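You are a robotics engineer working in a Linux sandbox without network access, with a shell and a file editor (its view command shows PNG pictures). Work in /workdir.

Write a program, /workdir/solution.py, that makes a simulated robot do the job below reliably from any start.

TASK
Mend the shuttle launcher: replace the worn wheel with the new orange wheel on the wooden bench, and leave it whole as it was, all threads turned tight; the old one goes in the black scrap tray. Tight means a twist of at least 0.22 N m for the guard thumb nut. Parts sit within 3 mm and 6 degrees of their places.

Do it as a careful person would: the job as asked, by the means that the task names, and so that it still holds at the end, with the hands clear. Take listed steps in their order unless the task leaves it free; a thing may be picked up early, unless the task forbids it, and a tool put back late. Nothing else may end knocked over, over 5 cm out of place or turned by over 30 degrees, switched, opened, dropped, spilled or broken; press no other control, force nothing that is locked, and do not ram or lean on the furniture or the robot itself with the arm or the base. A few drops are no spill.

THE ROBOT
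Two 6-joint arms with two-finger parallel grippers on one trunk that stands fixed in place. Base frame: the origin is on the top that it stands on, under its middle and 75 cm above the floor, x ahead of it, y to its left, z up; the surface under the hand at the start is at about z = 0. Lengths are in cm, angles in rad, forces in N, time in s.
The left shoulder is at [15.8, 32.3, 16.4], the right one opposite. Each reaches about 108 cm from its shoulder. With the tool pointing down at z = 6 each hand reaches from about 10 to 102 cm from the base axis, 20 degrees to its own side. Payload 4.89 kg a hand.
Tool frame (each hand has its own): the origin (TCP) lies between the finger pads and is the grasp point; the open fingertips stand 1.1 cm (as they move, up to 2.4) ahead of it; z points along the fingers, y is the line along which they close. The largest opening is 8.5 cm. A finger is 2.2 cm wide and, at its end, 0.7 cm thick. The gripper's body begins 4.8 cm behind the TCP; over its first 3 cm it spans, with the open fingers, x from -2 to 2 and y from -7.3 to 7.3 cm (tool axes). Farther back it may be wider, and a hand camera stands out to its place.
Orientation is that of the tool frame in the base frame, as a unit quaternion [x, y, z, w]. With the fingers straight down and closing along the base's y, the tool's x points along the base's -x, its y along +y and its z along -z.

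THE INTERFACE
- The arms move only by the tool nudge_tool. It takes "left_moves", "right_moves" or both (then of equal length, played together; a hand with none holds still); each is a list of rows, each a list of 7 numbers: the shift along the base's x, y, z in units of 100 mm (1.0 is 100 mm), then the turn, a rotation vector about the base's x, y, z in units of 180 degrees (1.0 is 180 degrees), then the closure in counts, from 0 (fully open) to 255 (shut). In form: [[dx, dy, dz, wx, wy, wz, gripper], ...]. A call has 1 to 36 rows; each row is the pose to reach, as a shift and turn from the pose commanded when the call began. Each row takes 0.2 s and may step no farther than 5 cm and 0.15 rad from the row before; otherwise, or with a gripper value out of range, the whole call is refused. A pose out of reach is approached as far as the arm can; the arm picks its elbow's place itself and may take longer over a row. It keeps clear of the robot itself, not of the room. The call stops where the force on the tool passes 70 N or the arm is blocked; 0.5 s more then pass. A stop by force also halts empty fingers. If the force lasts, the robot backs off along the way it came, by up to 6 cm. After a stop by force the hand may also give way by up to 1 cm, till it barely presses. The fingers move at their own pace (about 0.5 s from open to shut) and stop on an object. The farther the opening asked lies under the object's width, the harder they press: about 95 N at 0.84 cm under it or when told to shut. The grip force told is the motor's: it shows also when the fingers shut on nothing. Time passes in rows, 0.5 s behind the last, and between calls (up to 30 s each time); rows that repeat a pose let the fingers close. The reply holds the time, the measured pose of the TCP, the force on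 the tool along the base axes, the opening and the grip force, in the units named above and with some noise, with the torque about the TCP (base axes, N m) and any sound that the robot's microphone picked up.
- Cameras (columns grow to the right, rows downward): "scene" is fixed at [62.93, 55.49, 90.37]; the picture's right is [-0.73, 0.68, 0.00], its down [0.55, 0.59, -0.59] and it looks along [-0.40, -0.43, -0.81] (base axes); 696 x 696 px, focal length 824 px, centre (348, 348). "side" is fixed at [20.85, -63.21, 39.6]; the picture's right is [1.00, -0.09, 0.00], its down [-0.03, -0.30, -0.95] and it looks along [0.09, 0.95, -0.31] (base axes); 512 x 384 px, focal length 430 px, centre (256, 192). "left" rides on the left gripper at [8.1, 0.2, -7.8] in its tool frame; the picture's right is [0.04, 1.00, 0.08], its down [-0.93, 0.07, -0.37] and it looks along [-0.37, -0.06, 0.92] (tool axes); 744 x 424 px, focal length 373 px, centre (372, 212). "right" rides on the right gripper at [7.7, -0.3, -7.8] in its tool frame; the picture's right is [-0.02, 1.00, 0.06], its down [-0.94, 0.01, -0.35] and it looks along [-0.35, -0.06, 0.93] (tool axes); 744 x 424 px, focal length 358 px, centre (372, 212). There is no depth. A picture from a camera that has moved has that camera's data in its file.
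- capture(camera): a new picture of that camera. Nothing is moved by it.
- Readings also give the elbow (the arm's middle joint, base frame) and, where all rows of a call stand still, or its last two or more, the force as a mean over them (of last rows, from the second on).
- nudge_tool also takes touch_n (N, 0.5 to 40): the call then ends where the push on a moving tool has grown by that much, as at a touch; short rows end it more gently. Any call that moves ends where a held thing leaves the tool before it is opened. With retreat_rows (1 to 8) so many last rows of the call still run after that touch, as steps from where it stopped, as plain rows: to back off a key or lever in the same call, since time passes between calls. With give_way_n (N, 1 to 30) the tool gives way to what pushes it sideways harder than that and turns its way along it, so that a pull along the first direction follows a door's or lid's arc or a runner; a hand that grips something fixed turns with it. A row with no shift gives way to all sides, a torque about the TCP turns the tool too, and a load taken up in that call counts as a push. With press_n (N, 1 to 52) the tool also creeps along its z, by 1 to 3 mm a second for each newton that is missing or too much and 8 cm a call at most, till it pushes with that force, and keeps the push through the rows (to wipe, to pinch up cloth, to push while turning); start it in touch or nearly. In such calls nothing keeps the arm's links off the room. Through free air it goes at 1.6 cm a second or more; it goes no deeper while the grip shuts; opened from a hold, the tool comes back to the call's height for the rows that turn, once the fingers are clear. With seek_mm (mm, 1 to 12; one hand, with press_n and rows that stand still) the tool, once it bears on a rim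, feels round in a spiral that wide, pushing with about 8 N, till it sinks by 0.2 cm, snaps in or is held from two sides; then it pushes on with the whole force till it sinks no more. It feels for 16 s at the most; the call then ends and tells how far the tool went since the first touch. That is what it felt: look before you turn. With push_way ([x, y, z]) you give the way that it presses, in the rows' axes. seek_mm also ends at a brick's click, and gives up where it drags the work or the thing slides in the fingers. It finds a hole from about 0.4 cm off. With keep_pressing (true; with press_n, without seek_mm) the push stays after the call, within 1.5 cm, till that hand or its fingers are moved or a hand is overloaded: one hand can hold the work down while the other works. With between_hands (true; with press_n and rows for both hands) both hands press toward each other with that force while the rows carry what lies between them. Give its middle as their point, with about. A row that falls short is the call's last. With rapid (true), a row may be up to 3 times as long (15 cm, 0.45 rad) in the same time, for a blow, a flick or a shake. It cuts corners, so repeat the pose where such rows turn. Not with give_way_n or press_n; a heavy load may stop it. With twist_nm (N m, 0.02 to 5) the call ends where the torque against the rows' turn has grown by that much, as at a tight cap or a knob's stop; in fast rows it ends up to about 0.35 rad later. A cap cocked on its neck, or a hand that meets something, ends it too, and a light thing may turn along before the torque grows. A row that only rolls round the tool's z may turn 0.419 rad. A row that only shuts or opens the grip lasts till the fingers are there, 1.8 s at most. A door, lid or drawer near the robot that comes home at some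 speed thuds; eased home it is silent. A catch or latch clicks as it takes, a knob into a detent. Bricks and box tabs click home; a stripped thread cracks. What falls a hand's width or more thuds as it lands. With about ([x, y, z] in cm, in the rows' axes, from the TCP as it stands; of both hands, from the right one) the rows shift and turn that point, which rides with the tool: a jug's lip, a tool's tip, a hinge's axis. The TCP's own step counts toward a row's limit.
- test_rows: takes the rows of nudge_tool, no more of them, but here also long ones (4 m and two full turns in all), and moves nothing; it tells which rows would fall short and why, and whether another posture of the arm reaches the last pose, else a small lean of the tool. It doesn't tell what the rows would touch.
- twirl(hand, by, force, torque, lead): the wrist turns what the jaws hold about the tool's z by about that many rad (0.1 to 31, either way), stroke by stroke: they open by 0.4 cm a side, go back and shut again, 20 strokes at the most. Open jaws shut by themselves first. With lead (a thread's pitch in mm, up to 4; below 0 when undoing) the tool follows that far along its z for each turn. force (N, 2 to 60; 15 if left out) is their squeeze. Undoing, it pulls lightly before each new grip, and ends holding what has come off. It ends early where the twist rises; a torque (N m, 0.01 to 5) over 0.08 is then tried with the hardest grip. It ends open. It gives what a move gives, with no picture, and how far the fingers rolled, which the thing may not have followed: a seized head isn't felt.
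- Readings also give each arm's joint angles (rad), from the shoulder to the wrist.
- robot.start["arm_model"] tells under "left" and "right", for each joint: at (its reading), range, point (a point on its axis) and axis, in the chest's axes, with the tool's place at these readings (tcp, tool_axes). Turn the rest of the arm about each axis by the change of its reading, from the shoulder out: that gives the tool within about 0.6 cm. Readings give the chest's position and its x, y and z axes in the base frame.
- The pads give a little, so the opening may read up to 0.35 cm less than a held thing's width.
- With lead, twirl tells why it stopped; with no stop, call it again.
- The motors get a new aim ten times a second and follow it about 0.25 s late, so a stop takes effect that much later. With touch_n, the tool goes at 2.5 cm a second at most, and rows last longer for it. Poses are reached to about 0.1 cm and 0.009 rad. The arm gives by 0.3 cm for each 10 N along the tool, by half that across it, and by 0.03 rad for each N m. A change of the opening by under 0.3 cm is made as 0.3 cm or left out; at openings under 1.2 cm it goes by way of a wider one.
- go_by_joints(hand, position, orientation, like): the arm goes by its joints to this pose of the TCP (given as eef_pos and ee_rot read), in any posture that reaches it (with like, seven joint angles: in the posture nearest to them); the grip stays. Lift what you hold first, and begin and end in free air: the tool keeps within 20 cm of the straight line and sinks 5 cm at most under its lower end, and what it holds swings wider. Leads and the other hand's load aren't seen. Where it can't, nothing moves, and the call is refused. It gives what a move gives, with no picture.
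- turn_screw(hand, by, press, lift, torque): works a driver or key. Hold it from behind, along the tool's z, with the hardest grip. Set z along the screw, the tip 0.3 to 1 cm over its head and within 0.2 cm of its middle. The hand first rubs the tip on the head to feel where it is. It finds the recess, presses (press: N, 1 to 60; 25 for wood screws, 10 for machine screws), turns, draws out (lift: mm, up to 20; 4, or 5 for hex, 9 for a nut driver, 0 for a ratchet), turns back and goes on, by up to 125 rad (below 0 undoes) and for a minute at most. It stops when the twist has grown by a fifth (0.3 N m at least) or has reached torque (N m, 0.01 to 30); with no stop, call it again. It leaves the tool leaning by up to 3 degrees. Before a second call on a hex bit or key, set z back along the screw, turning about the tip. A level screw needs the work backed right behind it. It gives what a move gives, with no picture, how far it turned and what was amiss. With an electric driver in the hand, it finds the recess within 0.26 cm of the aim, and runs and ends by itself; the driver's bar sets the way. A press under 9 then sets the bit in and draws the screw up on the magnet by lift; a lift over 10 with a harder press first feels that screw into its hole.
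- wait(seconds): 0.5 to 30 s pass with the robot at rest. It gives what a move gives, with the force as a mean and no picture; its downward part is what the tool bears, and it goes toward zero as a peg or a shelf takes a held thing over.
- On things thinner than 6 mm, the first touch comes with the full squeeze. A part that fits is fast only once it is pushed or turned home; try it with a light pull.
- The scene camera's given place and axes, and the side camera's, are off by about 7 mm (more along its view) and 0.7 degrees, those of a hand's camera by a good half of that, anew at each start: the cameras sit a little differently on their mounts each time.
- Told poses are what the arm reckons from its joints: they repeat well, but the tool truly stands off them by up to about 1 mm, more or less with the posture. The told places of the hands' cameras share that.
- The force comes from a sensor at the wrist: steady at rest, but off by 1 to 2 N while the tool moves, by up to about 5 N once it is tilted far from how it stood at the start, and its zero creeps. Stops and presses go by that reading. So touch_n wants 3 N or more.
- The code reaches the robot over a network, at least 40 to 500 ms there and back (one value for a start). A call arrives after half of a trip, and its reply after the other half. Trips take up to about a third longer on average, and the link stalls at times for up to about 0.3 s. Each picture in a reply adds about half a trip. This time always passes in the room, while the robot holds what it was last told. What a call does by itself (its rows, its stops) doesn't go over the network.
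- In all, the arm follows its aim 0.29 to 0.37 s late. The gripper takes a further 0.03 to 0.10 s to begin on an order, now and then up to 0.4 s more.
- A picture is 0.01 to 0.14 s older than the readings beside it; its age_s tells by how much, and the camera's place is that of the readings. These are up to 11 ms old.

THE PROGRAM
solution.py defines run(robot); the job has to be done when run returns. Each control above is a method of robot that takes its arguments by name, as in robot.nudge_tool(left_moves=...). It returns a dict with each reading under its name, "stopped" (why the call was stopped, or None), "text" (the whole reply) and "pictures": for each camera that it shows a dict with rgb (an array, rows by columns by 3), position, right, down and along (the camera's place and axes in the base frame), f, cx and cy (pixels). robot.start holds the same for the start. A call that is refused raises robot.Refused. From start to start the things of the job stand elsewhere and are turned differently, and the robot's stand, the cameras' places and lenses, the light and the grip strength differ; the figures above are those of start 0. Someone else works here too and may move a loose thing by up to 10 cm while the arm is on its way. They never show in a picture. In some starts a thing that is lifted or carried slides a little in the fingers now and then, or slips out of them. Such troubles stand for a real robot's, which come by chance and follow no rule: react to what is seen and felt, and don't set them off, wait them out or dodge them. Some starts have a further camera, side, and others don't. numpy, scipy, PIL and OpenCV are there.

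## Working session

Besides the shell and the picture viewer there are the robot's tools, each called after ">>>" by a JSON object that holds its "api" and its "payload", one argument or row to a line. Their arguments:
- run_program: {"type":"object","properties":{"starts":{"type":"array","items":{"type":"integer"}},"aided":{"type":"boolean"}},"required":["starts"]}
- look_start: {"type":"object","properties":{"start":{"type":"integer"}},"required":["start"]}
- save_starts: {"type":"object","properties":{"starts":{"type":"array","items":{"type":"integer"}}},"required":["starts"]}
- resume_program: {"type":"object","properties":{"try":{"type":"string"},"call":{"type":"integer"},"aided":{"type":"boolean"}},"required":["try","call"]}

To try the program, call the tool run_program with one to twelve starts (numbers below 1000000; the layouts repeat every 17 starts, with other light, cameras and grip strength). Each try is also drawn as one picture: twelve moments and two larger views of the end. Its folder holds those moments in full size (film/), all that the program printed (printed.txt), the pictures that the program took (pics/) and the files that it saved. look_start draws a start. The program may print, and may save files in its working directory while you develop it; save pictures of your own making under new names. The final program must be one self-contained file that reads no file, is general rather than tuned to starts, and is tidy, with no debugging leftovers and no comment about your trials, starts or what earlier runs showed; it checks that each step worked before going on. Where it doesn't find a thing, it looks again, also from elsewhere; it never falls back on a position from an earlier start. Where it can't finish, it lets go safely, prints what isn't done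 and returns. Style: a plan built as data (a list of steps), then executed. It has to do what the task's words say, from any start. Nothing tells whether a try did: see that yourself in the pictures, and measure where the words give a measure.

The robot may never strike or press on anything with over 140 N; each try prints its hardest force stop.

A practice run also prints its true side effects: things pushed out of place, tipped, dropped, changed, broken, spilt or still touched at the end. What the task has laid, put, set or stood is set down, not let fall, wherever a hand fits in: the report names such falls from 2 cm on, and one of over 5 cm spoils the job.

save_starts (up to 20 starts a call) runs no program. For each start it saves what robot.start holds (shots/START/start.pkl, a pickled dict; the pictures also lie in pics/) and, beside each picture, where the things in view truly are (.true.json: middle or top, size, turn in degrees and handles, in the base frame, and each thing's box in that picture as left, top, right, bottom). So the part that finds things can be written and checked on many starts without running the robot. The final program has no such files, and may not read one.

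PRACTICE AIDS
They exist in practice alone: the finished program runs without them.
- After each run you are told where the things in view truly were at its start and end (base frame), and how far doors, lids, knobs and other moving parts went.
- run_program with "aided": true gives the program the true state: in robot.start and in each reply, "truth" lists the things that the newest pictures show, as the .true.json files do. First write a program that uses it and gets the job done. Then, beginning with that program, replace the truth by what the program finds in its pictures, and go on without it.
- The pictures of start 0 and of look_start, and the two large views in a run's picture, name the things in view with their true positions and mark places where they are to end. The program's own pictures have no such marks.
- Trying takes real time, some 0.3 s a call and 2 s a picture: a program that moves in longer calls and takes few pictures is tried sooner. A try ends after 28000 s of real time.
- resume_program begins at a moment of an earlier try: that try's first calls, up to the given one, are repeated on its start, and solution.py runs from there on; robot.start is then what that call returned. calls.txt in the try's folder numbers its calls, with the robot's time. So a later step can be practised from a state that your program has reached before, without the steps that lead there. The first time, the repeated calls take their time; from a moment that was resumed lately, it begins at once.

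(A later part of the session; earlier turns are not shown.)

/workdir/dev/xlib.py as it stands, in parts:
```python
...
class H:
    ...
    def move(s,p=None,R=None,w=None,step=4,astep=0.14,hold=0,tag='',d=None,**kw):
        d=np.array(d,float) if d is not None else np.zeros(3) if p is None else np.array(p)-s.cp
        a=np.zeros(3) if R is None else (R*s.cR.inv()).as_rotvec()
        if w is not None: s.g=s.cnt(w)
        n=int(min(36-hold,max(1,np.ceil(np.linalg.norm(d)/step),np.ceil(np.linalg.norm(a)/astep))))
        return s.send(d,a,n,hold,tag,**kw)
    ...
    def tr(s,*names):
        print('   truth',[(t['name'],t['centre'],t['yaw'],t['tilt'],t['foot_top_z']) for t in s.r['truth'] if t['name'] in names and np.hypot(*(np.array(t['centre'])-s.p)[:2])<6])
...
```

```bash
cd /workdir; ls; ls dev runs; cat dev/xlib.py; cat dev/kin.py
```

```text
dev
pics
runs
shots
solution.py
start0
truthlib.py
v
dev:
an.py
kin.py
mont.py
pole.py
sl.sh
x1.py
xlib.py

runs:
003_start0
004_start0
005_start0
006_start0
007_start0
008_start0
009_start5
010_start0
011_start0
012_start0
013_start0
import numpy as np, time, os, pickle
from scipy.spatial.transform import Rotation as Rot
np.set_printoptions(precision=2,suppress=True,linewidth=200)
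R0=Rot.from_quat([0,1,0,0])
def ori(yaw,tilt=0): return Rot.from_euler('z',yaw,degrees=True)*R0*Rot.from_euler('y',tilt,degrees=True)
T0=time.time()
_log=open('log.txt','w')
def print(*a):
    _log.write(' '.join(str(x) for x in a)+'\n'); _log.flush()
STD=('clock','left_','right_','chest','left joints','right joints')
def extra(r): return ' | '.join(l for l in r['text'].split('\n') if not l.startswith(STD)).replace("the force on the tool changed by as much as was asked; the commanded pose now lies on the row's line, as far along as the tool got","TOUCH")
class H:
    def __init__(s,robot,name):
        s.robot,s.name=robot,name; s.r=robot.start; s.g=s.cnt(s.w) if s.r[name+'_finger_force']<3 else s.cnt(s.w-0.45)
        s.sync()
    def sync(s): s.cp,s.cR=s.p,s.R
    def cnt(s,w): return float(np.clip(255*(1-w/8.5),0,255))
    p=property(lambda s:np.array(s.r[s.name+'_eef_pos']))
    R=property(lambda s:Rot.from_quat(s.r[s.name+'_ee_rot']))
    w=property(lambda s:s.r[s.name+'_gripper_width'])
    q6=property(lambda s:s.r[s.name+'_joint angles'][6])
    F=property(lambda s:np.array(s.r.get(s.name+'_mean force',s.r[s.name+'_contact_force'])))
    def log(s,tag,r):
        s.r=r; n=s.name
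        if tag or extra(r): print(f"{tag} t={r['clock']}/{time.time()-T0:.0f} p={s.p} q6={s.q6} F={s.F} T={r[n+'_wrist_torque']} w={s.w} gf={r[n+'_finger_force']} {extra(r)}")
        return r
    def send(s,d,a,n,hold,tag,**kw):
        rows=[[*(d*k/n/10),*(a*k/n/np.pi),s.g] for k in list(range(1,n+1))+[n]*hold]
        r=s.log(tag,s.robot.nudge_tool(**{s.name+'_moves':rows},**kw))
        s.cp=s.cp+d; s.cR=Rot.from_rotvec(a)*s.cR
        if r['stopped'] or 'press_n' in kw or 'give_way_n' in kw: s.sync()
        return r
    def move(s,p=None,R=None,w=None,step=4,astep=0.14,hold=0,tag='',d=None,**kw):
        d=np.array(d,float) if d is not None else np.zeros(3) if p is None else np.array(p)-s.cp
        a=np.zeros(3) if R is None else (R*s.cR.inv()).as_rotvec()
        if w is not None: s.g=s.cnt(w)
        n=int(min(36-hold,max(1,np.ceil(np.linalg.norm(d)/step),np.ceil(np.linalg.norm(a)/astep))))
        return s.send(d,a,n,hold,tag,**kw)
    def z(s,z,**kw): return s.move(d=(0,0,z-s.cp[2]),**kw)
    def turn(s,ang,dz=0,step=0.41,tag='',hold=0,**kw): return s.send(np.array([0,0,dz]),np.array([0,0,ang]),int(np.ceil(abs(ang)/step)),hold,tag,**kw)
    def twirl(s,**kw): return s.log(f'twirl {kw}',s.robot.twirl(hand=s.name,**kw))
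    def cap(s,cam=None):
        r=s.robot.capture(camera=cam or s.name); s.truth=r.get('truth'); return r['pictures'][cam or s.name]
    def tr(s,*names):
        print('   truth',[(t['name'],t['centre'],t['yaw'],t['tilt'],t['foot_top_z']) for t in s.r['truth'] if t['name'] in names and np.hypot(*(np.array(t['centre'])-s.p)[:2])<6])
    def byj(s,q):
        f=frames(s.name,np.array(q))
        s.log('byj',s.robot.go_by_joints(hand=s.name,position=list(f['p']),orientation=list(Rot.from_matrix(f['R']).as_quat()),like=list(np.insert(q,2,0)))); s.sync()
import numpy as np
UP = np.array([0.0, 0.0, 1.0])
SIDE = {"right": 1.0, "left": -1.0}
LIM = np.array([[-2.967, 2.967], [-1.658, 1.954], [0.035, 2.862], [-1.151, 4.764], [-2.967, 2.967], [-3.054, 3.054]])
def frames(hand, q):
    s = SIDE[hand]
    th = s*q[0]
    u = np.array([np.cos(th), np.sin(th), 0]); n = s*np.array([-np.sin(th), np.cos(th), 0])
    v = lambda a: np.sin(a)*u+np.cos(a)*UP
    S = np.array([6, -42*s, 16.4])
    E = S+42.5*v(q[1]); W = E+39.2*v(q[1]+q[2])
    ph = q[1]+q[2]-q[3]
    a = v(ph+np.pi/2)
    W3 = W+13.4*n+10*a
    z = -v(ph)*np.sin(q[4])+n*np.cos(q[4])
    x = -np.cos(q[5])*a-s*np.sin(q[5])*np.cross(z, a)
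    return dict(S=S, E=E, W=W, W3=W3, n=n, a=a, p=W3+24.2*z, R=np.column_stack([x, np.cross(z, x), z]))
def ik(hand, p, R):
    s = SIDE[hand]; z = R[:, 2]
    d = p-24.2*z-np.array([6, -42*s, 16.4])
    L = np.hypot(d[0], d[1])
    if L < 13.5: return None
    th = np.arctan2(d[1], d[0])-s*np.arcsin(13.4/L)
    u = np.array([np.cos(th), np.sin(th), 0]); n = s*np.array([-np.sin(th), np.cos(th), 0])
    q5 = np.arccos(z@n)
    ph = np.arctan2(-z@u, -z[2])
    a = np.cos(ph)*u-np.sin(ph)*UP
    r, h = (d-10*a)@u, (d-10*a)[2]
    c = (r*r+h*h-42.5**2-39.2**2)/(2*42.5*39.2)
    if abs(c) > 1: return None
    q3 = np.arccos(c)
    q2 = np.arctan2(r, h)-np.arctan2(39.2*np.sin(q3), 42.5+39.2*c)
    q6 = np.arctan2(-s*R[:, 0]@np.cross(z, a), -R[:, 0]@a)
    return np.array([s*th, q2, q3, q2+q3-ph, q5, q6])
def caps(hand, q):
    f = frames(hand, q); S, E, W, W3, n, a, p, R = (f[k] for k in ('S', 'E', 'W', 'W3', 'n', 'a', 'p', 'R'))
    e1 = (E-S)/42.5; e2 = (W-E)/39.2; x, y, z = R.T
    return {'base': (S-10*UP, S+2*UP, 6), 'housing': (S+3.8*n, S+15.8*n, 6), 'upper': (S+13.8*n, S+13.8*n+40*e1, 5),
            'elbow': (E+2.7*n, E+14.7*n, 5.5), 'fore': (E+.7*n+e2, E+.7*n+39*e2, 3.8), 'w1': (W-1.3*n, W+12.7*n, 4),
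            'w2': (W+13.4*n-a, W3+a, 4), 'w3': (W3-2*z, W3+6*z, 4), 'palm': (W3+6*z, p-10*z, 3.8),
            'knuckle': (p-6.3*z-5.3*y, p-6.3*z+5.3*y, 2), 'f1': (p-6*z+5.3*y, p+4.6*y, 1.2), 'f2': (p-6*z-5.3*y, p-4.6*y, 1.2),
            'cam': (p-12*z+3*x, p-9*z+8.4*x, 2)}
def segdist(p1, q1, p2, q2):
    d1, d2, r = q1-p1, q2-p2, p1-p2
    dot = lambda a, b: (a*b).sum(-1)
    a, e, f, c, b = dot(d1, d1)+1e-9, dot(d2, d2)+1e-9, dot(d2, r), dot(d1, r), dot(d1, d2)
    s = np.clip((b*f-c*e)/(a*e-b*b+1e-9), 0, 1)
    t = np.clip((b*s+f)/e, 0, 1)
    s = np.clip((b*t-c)/a, 0, 1)
    return np.linalg.norm(r+s[..., None]*d1-t[..., None]*d2, axis=-1)
def q6of(j): return np.delete(np.array(j, float), 2)
```

```bash
cd /workdir; cat dev/x1.py; cat truthlib.py; cat dev/sl.sh; cat dev/mont.py; tail -5 runs/013_start0/calls.txt; ls runs/013_start0
```

```text
def run(robot):
    h=H(robot,'right'); C,Fl,W,O,G='spindle cap','wheel flange','worn wheel','orange wheel','wheel guard'
    h.g=255; DN=[0,0,-1]
    c=np.array((27.87,17.8,0))
    def resync(): h.move(hold=2); h.sync()
    h.move(R=ori(-90,30)); h.move((26.1,37.2,19)); h.z(6); h.z(4,touch_n=4,step=0.2); h.move(w=5.3); h.z(19)
    b=np.array((27,17,19.))
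    def err(): return np.r_[h.p-h.cp,(h.R*h.cR.inv()).as_rotvec()*100]
    for d in ((3,0,0),(-3,0,0),(0,3,0),(0,0,3),(0,0,3)):
        h.move(b+d); h.move(b); e=err(); h.move(hold=1); e2=err(); h.move(hold=5); print(d,e,e2,err())
    o=[]
    for k in range(12):
        h.move(d=(0.03 if k<6 else -0.03,0,0)); o.append(h.p[0]-b[0])
    print(np.array(o))
    h.move((21.5,-10.5,19),R=ori(0,30)); h.z(10); h.cap(); h.z(4.55); h.move(w=0,tag='grip'); h.cap(); h.z(19)
    h.move(c+(0.4,0,19),R=ori(-90,30))
    for off in (0.3,0.2,0.1):
        h.z(14); h.move(c+(off,0,14),hold=1); h.z(12,touch_n=4,step=0.2,tag=f'wheel {off}'); h.tr(O)
    h.z(14); h.move(c+(0.25,0.25,13.5),hold=1); h.move(hold=2,press_n=8,seek_mm=5,push_way=DN,tag='seek'); h.tr(O)
    h.z(7,touch_n=5,step=0.4,tag='down'); h.tr(O); h.move(w=5.3); h.z(16); resync(); h.cap()
    h.move((35,-11,16)); h.z(2.6); h.move(w=0,tag='flgrip'); h.z(16); h.move(c+(0.4,0,16))
    h.move(c+(0.2,0.25,11.7),hold=1); h.move(hold=2,press_n=8,seek_mm=5,push_way=DN,tag='seek'); h.tr(Fl)
    h.move(w=5.3); h.z(16); resync(); h.cap()
    h.move((13.1,13,16),w=4); h.z(2.81); h.move(w=0,tag='capgrip'); h.z(16); h.move(c+(0.4,0,16))
    h.move(c+(0.2,0.2,11.9),hold=1); h.move(hold=2,press_n=10,seek_mm=5,push_way=DN,tag='seek'); h.tr(C)
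    for k in range(5): h.move(d=(0,0,-0.4),step=0.2,hold=2,tag='push'); h.tr(C)
    h.move(d=(0,0,2.3),hold=2,tag='rel'); h.tr(C); h.move(d=(0,0,-0.3)); h.move(w=4); h.z(17); resync(); h.cap()
    h.move((40,12,17),R=ori(-92,30),w=3.5); h.cap(); h.z(3.7); h.move(w=0,tag='ggrip'); h.cap(); h.z(17.5,step=2)
    g=np.array((27.65,12,0)); h.move(g+(0,0,17.5))
    for off in ((0.3,0),(0.2,0),(0,0.3),(0,0.2),(0.1,0.1),(0,0)):
        h.z(16.2); h.move(g+(*off,16.2),hold=1); h.z(13,touch_n=4,step=0.2,tag=f'guard {off}'); h.tr(G)
    h.move(w=3.5); h.z(20,tag='end'); h.tr(G)
import json,pickle,glob,os
import numpy as np
def start(i): return pickle.load(open(f'/workdir/shots/{i}/start.pkl','rb'))
def things(i):
    seen={}
    for f in glob.glob(f'/workdir/shots/{i}/pics/*.true.json'):
        for t in json.load(open(f))['things']:
            seen[(t['name'],tuple(t.get('centre',t.get('top'))))]=t
    return [seen[k] for k in sorted(seen)]
def get(i,name): return [t for t in things(i) if t['name']==name]
def ids(): return sorted(int(x) for x in os.listdir('/workdir/shots'))
#!/bin/bash
d=${1:-$(ls -d /workdir/runs/* | tail -1)}
python3 - $d <<'P'
import sys,re
s=open(sys.argv[1]+'/log.txt').read()
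s=s.replace('\n   truth',' TR').replace("'guard thumb nut', ",'').replace(', ',',')
s=re.sub(' +',' ',s)
print(s)
P
import sys
from PIL import Image, ImageDraw
out=sys.argv[1]; cols=int(sys.argv[2]); sc=float(sys.argv[3]); fs=sys.argv[4:]
ims=[Image.open(f).convert('RGB') for f in fs]
w=int(max(i.width for i in ims)*sc); h=int(max(i.height for i in ims)*sc)
M=Image.new('RGB',(w*cols,h*((len(ims)+cols-1)//cols)))
for k,(im,f) in enumerate(zip(ims,fs)):
    im=im.resize((int(im.width*sc),int(im.height*sc)),Image.LANCZOS)
    ImageDraw.Draw(im).text((3,3),'/'.join(p for p in f.split('/') if p not in('runs','pics','shots')),fill=(0,255,0))
    M.paste(im,((k%cols)*w,(k//cols)*h))
M.save(out,quality=88)
280 417.0 s nudge_tool
281 418.1 s nudge_tool
282 421.4 s nudge_tool
283 422.5 s nudge_tool
284 423.6 s nudge_tool
calls.txt
film
film.png
log.txt
pics
printed.txt
solution.py
```

View /workdir/start0/pics/000_scene.png

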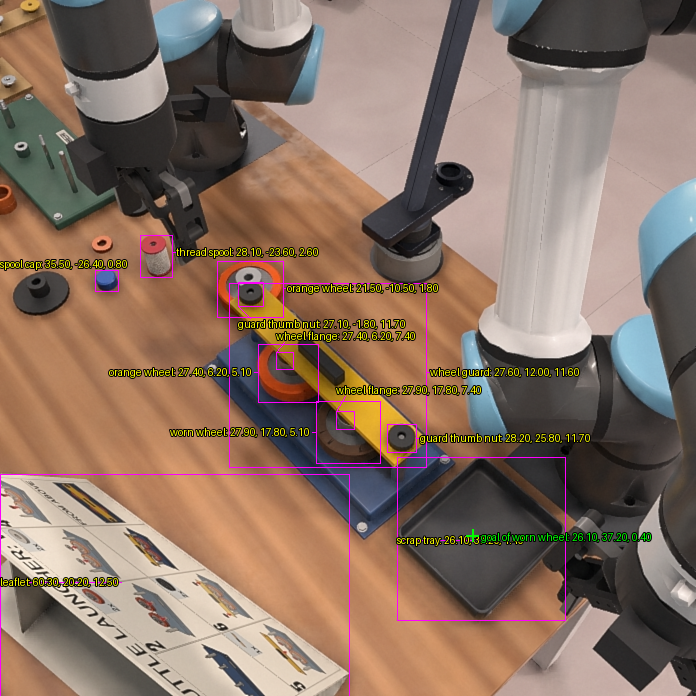

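```bash
cd /workdir; bash dev/sl.sh runs/013_start0 | cut -c1-420 | sed -n 8,40p; sed -n '215,284p' runs/013_start0/calls.txt | tr '\n' ';'; ls runs/013_start0/pics
```

```text
grip t=310.9/35 p=[ 21.47 -10.53 4.52] q6=0.464 F=[ 0.4 -0.18 -0.09] T=[-0.01,0.01,0.01] w=3.61 gf=95.5 
wheel 0.3 t=319.7/44 p=[28.1 17.8 13.2] q6=2.52 F=[-1.5 1.7 -1.5] T=[0.03,-0.06,-0.03] w=3.61 gf=93.9 stopped in row 7 (right hand): TOUCH TR [('orange wheel',[28.0,17.7,10.5],39.0,0,[8.6,12.4])]
wheel 0.2 t=323.5/47 p=[28.05 17.82 13.17] q6=2.52 F=[-2. 1.2 -1.3] T=[0.03,-0.07,0.01] w=3.61 gf=95.2 stopped in row 7 (right hand): TOUCH TR [('orange wheel',[28.0,17.7,10.5],39.0,0,[8.6,12.4])]
wheel 0.1 t=327.4/50 p=[28. 17.77 13.18] q6=2.522 F=[-1.9 1.7 -1.7] T=[0.04,-0.07,-0.04] w=3.61 gf=95.0 stopped in row 7 (right hand): TOUCH TR [('orange wheel',[28.0,17.7,10.5],39.0,0,[8.6,12.3])]
seek t=336.7/59 p=[27.94 17.88 7.81] q6=2.522 F=[-1.95 -0.52 0.85] T=[-0.13,-0.07,0.02] w=3.61 gf=94.2 the right tool went since the first touch: [-0.09,-0.1,-5.34] | stopped in row 3 (right hand): it sank and bears again,or is held from two sides; the commanded pose is now the measured one TR [('orange wheel',[27.9,17.8,5.1],40.0,1,[3.2,7.1])]
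down t=337.7/60 p=[27.94 17.88 7.81] q6=2.522 F=[-0.4 0.6 -0.4] T=[-0.06,-0.09,0.0] w=3.61 gf=94.8 stopped in row 2 (right hand): TOUCH TR [('orange wheel',[27.9,17.8,5.1],40.0,1,[3.2,7.1])]
flgrip t=347.3/67 p=[ 35.01 -10.99 2.62] q6=1.778 F=[-0.7 0.72 -0.65] T=[-0.08,-0.13,-0.03] w=4.07 gf=93.4 
seek t=357.8/77 p=[27.92 17.8 9.59] q6=2.52 F=[-1.09 0.35 4.24] T=[0.03,-0.14,-0.01] w=4.07 gf=93.9 the right tool went since the first touch: [-0.17,-0.34,-1.84] | stopped in row 3 (right hand): it sank and bears again,or is held from two sides; the commanded pose is now the measured one TR [('wheel flange',[27.9,17.8,7.4],-92.0,0,[6.9,7.8])]
capgrip t=365.4/82 p=[13.07 13.03 2.77] q6=2.719 F=[-0.58 0.9 -0.21] T=[-0.12,-0.09,-0.02] w=2.44 gf=94.3 
seek t=376.4/93 p=[27.91 17.79 10.71] q6=2.508 F=[-1.7 -1.99 5.97] T=[0.02,-0.15,-0.05] w=2.44 gf=94.1 the right tool went since the first touch: [-0.14,-0.2,-0.8] | stopped in row 3 (right hand): it sank and bears again,or is held from two sides; the commanded pose is now the measured one TR [('spindle cap',[27.9,17.8,8.8],-92.0,0,[7.9,9.7])]
push t=377.9/94 p=[27.93 17.82 10.7 ] q6=2.508 F=[-1.83 -0.51 8.12] T=[0.02,-0.13,-0.04] w=2.44 gf=94.4 TR [('spindle cap',[27.9,17.8,8.8],-92.0,0,[7.9,9.7])]
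push t=379.3/95 p=[27.94 17.81 10.7 ] q6=2.506 F=[-3.37 -2.31 16.8 ] T=[-0.08,-0.07,-0.04] w=2.44 gf=94.6 TR [('spindle cap',[27.9,17.8,8.8],-92.0,0,[7.9,9.7])]
push t=380.8/96 p=[27.95 17.8 10.69] q6=2.506 F=[-4.88 -3.62 25.51] T=[-0.1,-0.02,-0.03] w=2.44 gf=94.7 TR [('spindle cap',[27.9,17.8,8.8],-92.0,0,[7.9,9.7])]
push t=382.2/98 p=[27.94 17.79 10.68] q6=2.505 F=[-6.25 -4.92 34.09] T=[-0.18,0.03,-0.03] w=2.44 gf=94.6 TR [('spindle cap',[27.9,17.8,8.8],-92.0,0,[7.9,9.7])]
push t=383.7/99 p=[27.94 17.78 10.67] q6=2.505 F=[-7.46 -6.26 42.57] T=[-0.16,0.04,-0.04] w=2.44 gf=94.5 TR [('spindle cap',[27.9,17.8,8.8],-92.0,1,[7.9,9.6])]
rel t=384.9/100 p=[27.94 17.81 10.99] q6=2.508 F=[-0.61 0.52 -1.12] T=[-0.01,-0.05,-0.01] w=2.44 gf=94.5 TR [('spindle cap',[27.9,17.8,9.1],-92.0,0,[8.2,10.0])]
ggrip t=393.3/106 p=[39.95 12. 3.72] q6=2.318 F=[-0.74 0.59 -0.5 ] T=[-0.01,-0.14,-0.04] w=1.65 gf=94.5 
guard (0.3,0) t=400.5/112 p=[27.94 12.02 15.66] q6=2.484 F=[-0.1 1. -2.6] T=[-0.14,-0.07,0.01] w=1.65 gf=94.8 stopped in row 6 (right hand): TOUCH TR [('wheel guard',[27.9,12.1,13.4],-92.0,0,[11.9,14.8])]
guard (0.2,0) t=404.1/115 p=[27.83 12.01 15.56] q6=2.484 F=[-0.4 1.3 -0.4] T=[-0.36,-0.07,0.01] w=1.65 gf=94.3 stopped in row 6 (right hand): TOUCH TR [('wheel guard',[27.8,12.1,13.3],-92.0,1,[11.7,14.9])]
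guard (0,0.3) t=407.5/118 p=[27.62 12.27 15.71] q6=2.492 F=[ 0. 1. -3.1] T=[-0.1,-0.03,0.0] w=1.65 gf=94.6 stopped in row 5 (right hand): TOUCH TR [('wheel guard',[27.6,12.3,13.4],-92.0,0,[12.0,14.9])]
guard (0,0.2) t=410.9/121 p=[27.68 12.27 15.72] q6=2.491 F=[-0.7 0.6 -2.2] T=[0.02,-0.12,-0.05] w=1.65 gf=95.4 stopped in row 5 (right hand): TOUCH TR [('wheel guard',[27.7,12.3,13.4],-92.0,0,[12.0,14.9])]
guard (0.1,0.1) t=416.2/124 p=[27.76 12.02 13.86] q6=2.487 F=[-0.3 0.5 -3.1] T=[-0.02,-0.08,0.0] w=1.65 gf=94.4 stopped in row 14 (right hand): TOUCH TR [('wheel guard',[27.7,12.1,11.6],-92.0,0,[10.1,13.0])]
guard (0,0) t=421.4/128 p=[27.63 12.03 13.87] q6=2.491 F=[-0.4 0.8 -3. ] T=[-0.08,-0.08,-0.01] w=1.65 gf=94.7 stopped in row 14 (right hand): TOUCH TR [('wheel guard',[27.6,12.1,11.6],-92.0,0,[10.1,13.0])]
end t=423.6/129 p=[27.62 12.04 20.1 ] q6=2.491 F=[-0.5 0.5 -1.8] T=[0.02,-0.08,0.0] w=3.52 gf=0.1 TR [('wheel guard',[27.6,12.1,11.6],-92.0,0,[10.1,13.0])]

215 320.6 s nudge_tool;216 321.6 s nudge_tool;217 323.5 s nudge_tool;218 324.4 s nudge_tool;219 325.4 s nudge_tool;220 327.4 s nudge_tool;221 328.3 s nudge_tool;222 329.3 s nudge_tool;223 336.7 s nudge_tool;224 337.7 s nudge_tool;225 339.2 s nudge_tool;226 340.4 s nudge_tool;227 341.7 s nudge_tool;228 341.7 s capture;229 344.0 s nudge_tool;230 345.5 s nudge_tool;231 347.3 s nudge_tool;232 348.8 s nudge_tool;233 351.0 s nudge_tool;234 352.3 s nudge_tool;235 357.8 s nudge_tool;236 358.9 s nudge_tool;237 359.9 s nudge_tool;238 361.1 s nudge_tool;239 361.2 s capture;240 362.7 s nudge_tool;241 364.2 s nudge_tool;242 365.4 s nudge_tool;243 366.9 s nudge_tool;244 368.5 s nudge_tool;245 369.7 s nudge_tool;246 376.4 s nudge_tool;247 377.9 s nudge_tool;248 379.3 s nudge_tool;249 380.8 s nudge_tool;250 382.2 s nudge_tool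;251 383.7 s nudge_tool;252 384.9 s nudge_tool;253 385.8 s nudge_tool;254 386.8 s nudge_tool;255 387.9 s nudge_tool;256 389.1 s nudge_tool;257 389.2 s capture;258 390.7 s nudge_tool;259 390.7 s capture;260 392.2 s nudge_tool;261 393.3 s nudge_tool;262 393.3 s capture;263 395.4 s nudge_tool;264 396.9 s nudge_tool;265 397.7 s nudge_tool;266 398.8 s nudge_tool;267 400.5 s nudge_tool;268 401.3 s nudge_tool;269 402.4 s nudge_tool;270 404.1 s nudge_tool;271 404.9 s nudge_tool;272 406.0 s nudge_tool;273 407.5 s nudge_tool;274 408.4 s nudge_tool;275 409.4 s nudge_tool;276 410.9 s nudge_tool;277 411.8 s nudge_tool;278 412.8 s nudge_tool;279 416.2 s nudge_tool;280 417.0 s nudge_tool;281 418.1 s nudge_tool;282 421.4 s nudge_tool;283 422.5 s nudge_tool;284 423.6 s nudge_tool;242_right.json
242_right.png
245_right.json
245_right.png
266_right.json
266_right.png
278_right.json
278_right.png
297_right.json
297_right.png
299_right.json
299_right.png
302_right.json
302_right.png
```

```bash
cd /workdir; cat > dev/x1.py <<'E'
def run(robot):
    h=H(robot,'right'); C='spindle cap'
    h.g=255; DN=[0,0,-1]
    for f in (30,40,46,52):
        h.move(hold=10,press_n=f,push_way=DN,tag=f'press {f}'); h.tr(C,'wheel flange','orange wheel')
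    h.move(hold=2,tag='rest')
    h.move(d=(0,0,0.4),hold=2,tag='pull'); h.tr(C)
    h.move(d=(0,0,-0.4),hold=2,tag='back'); h.tr(C)
    h.move(hold=2,press_n=52,seek_mm=2,push_way=DN,tag='seek52'); h.tr(C)
    h.move(hold=2,tag='rest')
    h.move(d=(0,0,0.4),hold=2,tag='pull'); h.tr(C)
    h.move(d=(0,0,-0.4),hold=2,tag='back'); h.tr(C)
    for k in range(7): h.move(d=(0,0,-0.4),step=0.2,hold=2,tag='push'); h.tr(C)
    h.move(d=(0,0,3.2),hold=2,tag='pull'); h.tr(C)
E
cat dev/xlib.py dev/kin.py dev/x1.py > solution.py
```

```text
(no output)
```

>>> {"api": "resume_program", "payload": {
  "try": "013_start0",
  "call": 246,
  "aided": true
}}

```text
start 0: the program ran to its end; ended at 424 s after 19 calls; force stops 0; side effects: launcher cap is still touched; picture: runs/014_start0/film.png
truly, at the start (base frame, cm): wheel guard middle [27.6, 12.0, 11.6], turned -92.0 degrees; orange wheel middle [21.5, -10.5, 1.8], turned 129.0 degrees; wheel flange middle [27.9, 17.8, 7.4], turned -92.0 degrees; orange wheel middle [27.4, 6.2, 5.1], turned -92.0 degrees; wheel flange middle [27.4, 6.2, 7.4], turned -92.0 degrees; guard thumb nut middle [28.2, 25.8, 11.7], turned -92.0 degrees; guard thumb nut middle [27.1, -1.8, 11.7], turned -92.0 degrees; worn wheel middle [27.9, 17.8, 5.1], turned -92.0 degrees; black scrap tray top [26.1, 37.2, 0.4], turned -90.0 degrees; leaflet middle [60.3, 20.2, 12.5], turned -79.0 degrees; light switch rocker middle [78.5, 60.1, 44.3], turned to 7.0 degrees (shut -7.0, open 7.0); scrap tray middle [26.1, 37.2, 1.4], turned -90.0 degrees; thread spool middle [28.1, -23.6, 2.6], turned 106.0 degrees; spool cap middle [35.5, -26.4, 0.8], turned 80.0 degrees
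truly, at the end (base frame, cm): wheel guard middle [39.9, 12.0, 1.4], turned -92.0 degrees; orange wheel middle [27.9, 17.8, 5.1], turned 40.0 degrees; wheel flange middle [27.9, 17.8, 7.4], turned -92.0 degrees; orange wheel middle [27.4, 6.2, 5.1], turned -92.0 degrees; wheel flange middle [27.4, 6.2, 7.4], turned -92.0 degrees; spindle cap middle [27.9, 17.8, 8.9], turned -102.0 degrees; guard thumb nut middle [14.0, 6.9, 0.8], turned -56.0 degrees; spindle cap middle [27.4, 6.2, 8.7], turned -92.0 degrees; guard thumb nut middle [14.0, -1.0, 0.8], turned -40.0 degrees; worn wheel middle [26.1, 37.2, 2.2], turned -92.0 degrees; black scrap tray top [26.1, 37.3, 0.4], turned -90.0 degrees; scrap tray middle [26.1, 37.3, 1.4], turned -90.0 degrees; leaflet middle [60.3, 20.2, 12.5], turned -79.0 degrees; thread spool middle [28.1, -23.6, 2.6], turned 106.0 degrees
truly, parts that move: light switch rocker turns from -7 (shut) to 7 (open) degrees: 7 at the start, 7 to 7 on the way, 7 at the end
```

```bash
cd /workdir; bash dev/sl.sh | cut -c1-520
```

```text
press 30 t=379.3/91 p=[27.94 17.81 10.68] q6=2.506 F=[-4.55 -3.9 26.17] T=[-0.2,0.03,-0.02] w=2.44 gf=95.2 TR [('orange wheel',[27.9,17.8,5.1],40.0,0,[3.3,6.9]),('wheel flange',[27.9,17.8,7.4],-92.0,0,[6.9,7.8]),('spindle cap',[27.9,17.8,8.8],-92.0,0,[7.9,9.7])]
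press 40 t=382.1/94 p=[27.94 17.8 10.67] q6=2.505 F=[-6.78 -5.55 39.06] T=[-0.13,0.08,0.0] w=2.44 gf=94.0 TR [('orange wheel',[27.9,17.8,5.1],40.0,0,[3.3,6.9]),('wheel flange',[27.9,17.8,7.4],-92.0,0,[6.9,7.8]),('spindle cap',[27.9,17.8,8.8],-92.0,1,[7.9,9.7])]
press 46 t=385.0/97 p=[27.91 17.76 10.58] q6=2.505 F=[-7.59 -6.55 44.79] T=[-0.06,0.12,-0.02] w=2.44 gf=94.8 heard: snap TR [('orange wheel',[27.9,17.8,5.1],40.0,0,[3.3,6.9]),('wheel flange',[27.9,17.8,7.4],-92.0,0,[6.9,7.8]),('spindle cap',[27.9,17.8,8.7],-92.0,0,[7.8,9.5])]
press 52 t=387.8/99 p=[27.91 17.76 10.57] q6=2.505 F=[-8.38 -7.27 51.23] T=[-0.14,0.14,0.0] w=2.44 gf=95.0 TR [('orange wheel',[27.9,17.8,5.1],40.0,0,[3.3,6.9]),('wheel flange',[27.9,17.8,7.4],-92.0,0,[6.9,7.8]),('spindle cap',[27.9,17.8,8.7],-92.0,0,[7.8,9.5])]
rest t=389.1/101 p=[27.91 17.76 10.58] q6=2.505 F=[-8.38 -7.22 51.32] T=[-0.09,0.13,-0.05] w=2.44 gf=94.7 
pull t=390.3/102 p=[27.9 17.76 10.58] q6=2.503 F=[-7.71 -6.82 44.55] T=[-0.01,0.02,0.01] w=2.44 gf=94.7 TR [('spindle cap',[27.9,17.8,8.7],-92.0,0,[7.8,9.6])]
back t=391.6/103 p=[27.9 17.76 10.57] q6=2.503 F=[-8.67 -7.59 51.12] T=[-0.13,0.02,0.01] w=2.44 gf=94.5 TR [('spindle cap',[27.9,17.8,8.7],-92.0,0,[7.8,9.5])]
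seek52 t=408.4/123 p=[27.9 17.71 10.56] q6=2.601 F=[ 0.57 1.21 11.36] T=[-0.04,0.23,-0.04] w=2.44 gf=94.4 the right tool went since the first touch: [0.0,-0.06,-0.01] TR [('spindle cap',[27.9,17.8,8.7],-99.0,1,[7.8,9.6])]
rest t=409.7/124 p=[27.9 17.71 10.55] q6=2.602 F=[ 0.42 -12.39 8.4 ] T=[-0.1,0.33,-0.04] w=2.44 gf=94.5 
pull t=410.9/126 p=[27.9 17.72 10.55] q6=2.602 F=[ 3.25 -13.85 -0.36] T=[-0.06,0.2,-0.01] w=2.44 gf=94.9 TR [('spindle cap',[27.9,17.8,8.7],-100.0,1,[7.8,9.6])]
back t=412.2/127 p=[27.9 17.72 10.53] q6=2.601 F=[ 0.5 -12.47 6.16] T=[-0.18,0.25,-0.02] w=2.44 gf=95.2 TR [('spindle cap',[27.9,17.8,8.7],-100.0,1,[7.8,9.6])]
push t=413.6/129 p=[27.9 17.73 10.51] q6=2.601 F=[ -0.55 -13.36 15.18] T=[-0.2,0.23,-0.05] w=2.44 gf=94.3 TR [('spindle cap',[27.9,17.8,8.7],-100.0,1,[7.8,9.6])]
push t=415.1/130 p=[27.89 17.74 10.5 ] q6=2.601 F=[ 0.16 -16.28 23.83] T=[-0.27,0.2,-0.06] w=2.44 gf=94.8 TR [('spindle cap',[27.9,17.8,8.7],-100.0,1,[7.8,9.6])]
push t=416.5/132 p=[27.89 17.73 10.5 ] q6=2.601 F=[ -3.21 -15.1 32.67] T=[-0.39,0.15,-0.09] w=2.4 gf=94.6 TR [('spindle cap',[27.9,17.8,8.7],-100.0,0,[7.8,9.6])]
push t=418.0/134 p=[27.89 17.73 10.5 ] q6=2.599 F=[ -4.35 -16.26 41.13] T=[-0.36,0.08,-0.08] w=2.44 gf=94.8 TR [('spindle cap',[27.9,17.8,8.7],-100.0,0,[7.8,9.6])]
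push t=419.4/136 p=[27.88 17.73 10.49] q6=2.597 F=[ -5.36 -16.81 50.2 ] T=[-0.37,0.08,-0.02] w=2.44 gf=94.8 TR [('spindle cap',[27.9,17.8,8.7],-100.0,0,[7.8,9.6])]
push t=420.9/137 p=[27.89 17.73 10.43] q6=2.597 F=[ -6.08 -17.33 58.67] T=[-0.27,0.21,-0.03] w=2.4 gf=95.2 TR [('spindle cap',[27.9,17.8,8.7],-101.0,0,[7.8,9.6])]
push t=422.4/141 p=[27.89 17.79 10.35] q6=2.597 F=[ -6.51 -18.05 64.48] T=[-0.25,0.24,0.03] w=2.4 gf=94.6 TR [('spindle cap',[27.9,17.8,8.7],-102.0,0,[7.8,9.6])]
pull t=423.6/144 p=[27.89 17.87 10.6 ] q6=2.602 F=[ 3.18 -7.42 0.38] T=[-0.12,-0.26,-0.02] w=2.4 gf=93.8 heard: pop TR [('spindle cap',[27.9,17.8,8.9],-102.0,1,[8.0,9.8])]
```

```bash
cd /workdir; cat dev/an.py; sed -n '/^def run/,$p' runs/009_start5/solution.py; tail -2 runs/008_start0/calls.txt;  sed -n '/^def run/,$p' runs/008_start0/solution.py; ls runs/008_start0; tail -22 runs/008_start0/printed.txt | cut -c1-260
```

```text
import sys,pickle,re,glob,collections; sys.path[:0]=['/workdir','/workdir/dev']
from kin import *
D=pickle.load(open(sorted(glob.glob('/workdir/runs/*/probe.pkl'))[0],'rb'))
C=collections.Counter(); B=collections.defaultdict(list)
pole={'pole':(np.array([0,0,11.]),np.array([-19,0,79.]),2),'foot':(np.array([0,0,0.]),np.array([0,0,6.]),5),'plate':(np.array([-9,0,11.]),np.array([4.5,0,11.]),3)}
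order=['base','housing','upper','elbow','fore','w1','w2','w3','palm','knuckle','f1','f2','cam']
def dists(d,k):
    h=d['hand']; q=ik(h,*d['poses'][k])
    if q is None: return None,None
    A=caps(h,q); o='left' if h=='right' else 'right'
    O={'o_'+k:v for k,v in caps(o,q6of(d['ql' if o=='left' else 'qr'])).items()}|pole
    r={}
    for a,(p1,q1,r1) in A.items():
        T=dict(O) if a!='base' else {}
        if order.index(a)>=5: T|={b:A[b] for b in order[:3]}
        if order.index(a)>=8: T|={b:A[b] for b in order[3:5]}
        if a=='fore': T|={b:A[b] for b in order[:2]}
        for b,(p2,q2,r2) in T.items(): r[a,b]=float(segdist(p1,q1,p2,q2))-r1-r2
    return q,r
if __name__=='__main__':
  OK=collections.defaultdict(lambda:99)
  for d in D:
    m=re.search(r'\(row (\d+): ([^;]*);',d['text'])
    C[d['hand'],m and m[2]]+=1
    k=int(m[1])-1 if m else 36
    if k<2: continue
    q,r=dists(d,k-1)
    if r:
        for p,v in r.items(): OK[p]=min(OK[p],v)
    if m and 'meet' in m[2]:
        q,r=dists(d,k)
        if r is None: continue
        p=min(r,key=r.get); B[d['hand'],m[2][19:],p].append(r[p])
  print(C)
  for k in sorted(B): print(k,len(B[k]),np.round(np.percentile(B[k],[0,25,50,75,100]),1),'min ok',round(OK[k[2]],1))
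def run(robot):
    L=H(robot,'left'); Rr=H(robot,'right'); rng=np.random.default_rng(0); out=[]
    def byj(h,q):
        f=frames(h.name,np.array(q))
        try: h.log('byj',robot.go_by_joints(hand=h.name,position=list(f['p']),orientation=list(Rot.from_matrix(f['R']).as_quat()),like=list(np.insert(q,2,0)))); print(h.r[h.name+'_joint angles'])
        except robot.Refused as e: print('refused',e)
    byj(L,[0.35,-0.3,0.8,0.5,1.571,0.35]); L.cap('scene')
    byj(L,[-0.6,-0.3,1.6,1.3,1.571,-0.6])
    U=rng.uniform
    for w in (8.5,4.5):
        L.move(w=w)
        for k in range(500):
            y,t=U(-120,180),U(-35,45)*(k%3>0)
            pb=np.array([U(12,24),U(20,70),U(3,22)])
            out.append(probe(robot,L,(pb+[U(12,18),0,U(0,6)],y,t),(pb,y,t)))
    byj(L,[0.35,-0.3,0.8,0.5,1.571,0.35])
    Rr.r=L.r
    for w in (8.5,4.5):
        Rr.move(w=w)
        for k in range(500):
            y,t=U(-110,170),U(-35,45)*(k%3>0)
            pb=np.array([U(0,18),U(-15,55),U(3,22)])
            out.append(probe(robot,Rr,(pb+[U(12,18),U(-6,3),U(0,6)],y,t),(pb,y,t)))
    pickle.dump(out,open('probe.pkl','wb'))
154 416.7 s nudge_tool
155 417.8 s nudge_tool
def run(robot):
    h=H(robot,'right'); N='guard thumb nut'
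    c=np.array([27.13,-1.81,0])
    h.move(c+(0.5,0,17.5))
    for off in (0.5,0.3,0.2,0.1,-0.1,-0.2,0):
        h.move(d=(0,0,15.0-h.p[2]),tag='up')
        h.move(c+(off,0,15.0),R=ori(90),tag=f'off {off}',hold=1)
        h.move(d=(0,0,-1.3),step=0.1,touch_n=4); h.tr(N)
    h.move(hold=4,press_n=5,tag='press'); h.tr(N)
    for k in range(3):
        rows_turn(h,-1.0,0,press_n=5); h.tr(N)
    h.move(d=(0,0,0.3),hold=2,tag='pull'); h.tr(N)
    h.move(d=(0,0,-0.3),hold=2)
    for k in range(9):
        h.move(w=3.9)
        rows_turn(h,h.r['right_joint angles'][6]+2.9,0)
        h.move(w=2.6)
        r=rows_turn(h,-5.8,-0.115,twist_nm=0.25,step=0.4); h.tr(N)
        if r['stopped'] and h.p[2]<13.7: break
    print(r['stopped'])
    h.move(hold=1)
    for k in range(8): rows_turn(h,-0.04,0,hold=1); h.tr(N)
calls.txt
film
film.png
log.txt
printed.txt
solution.py
```

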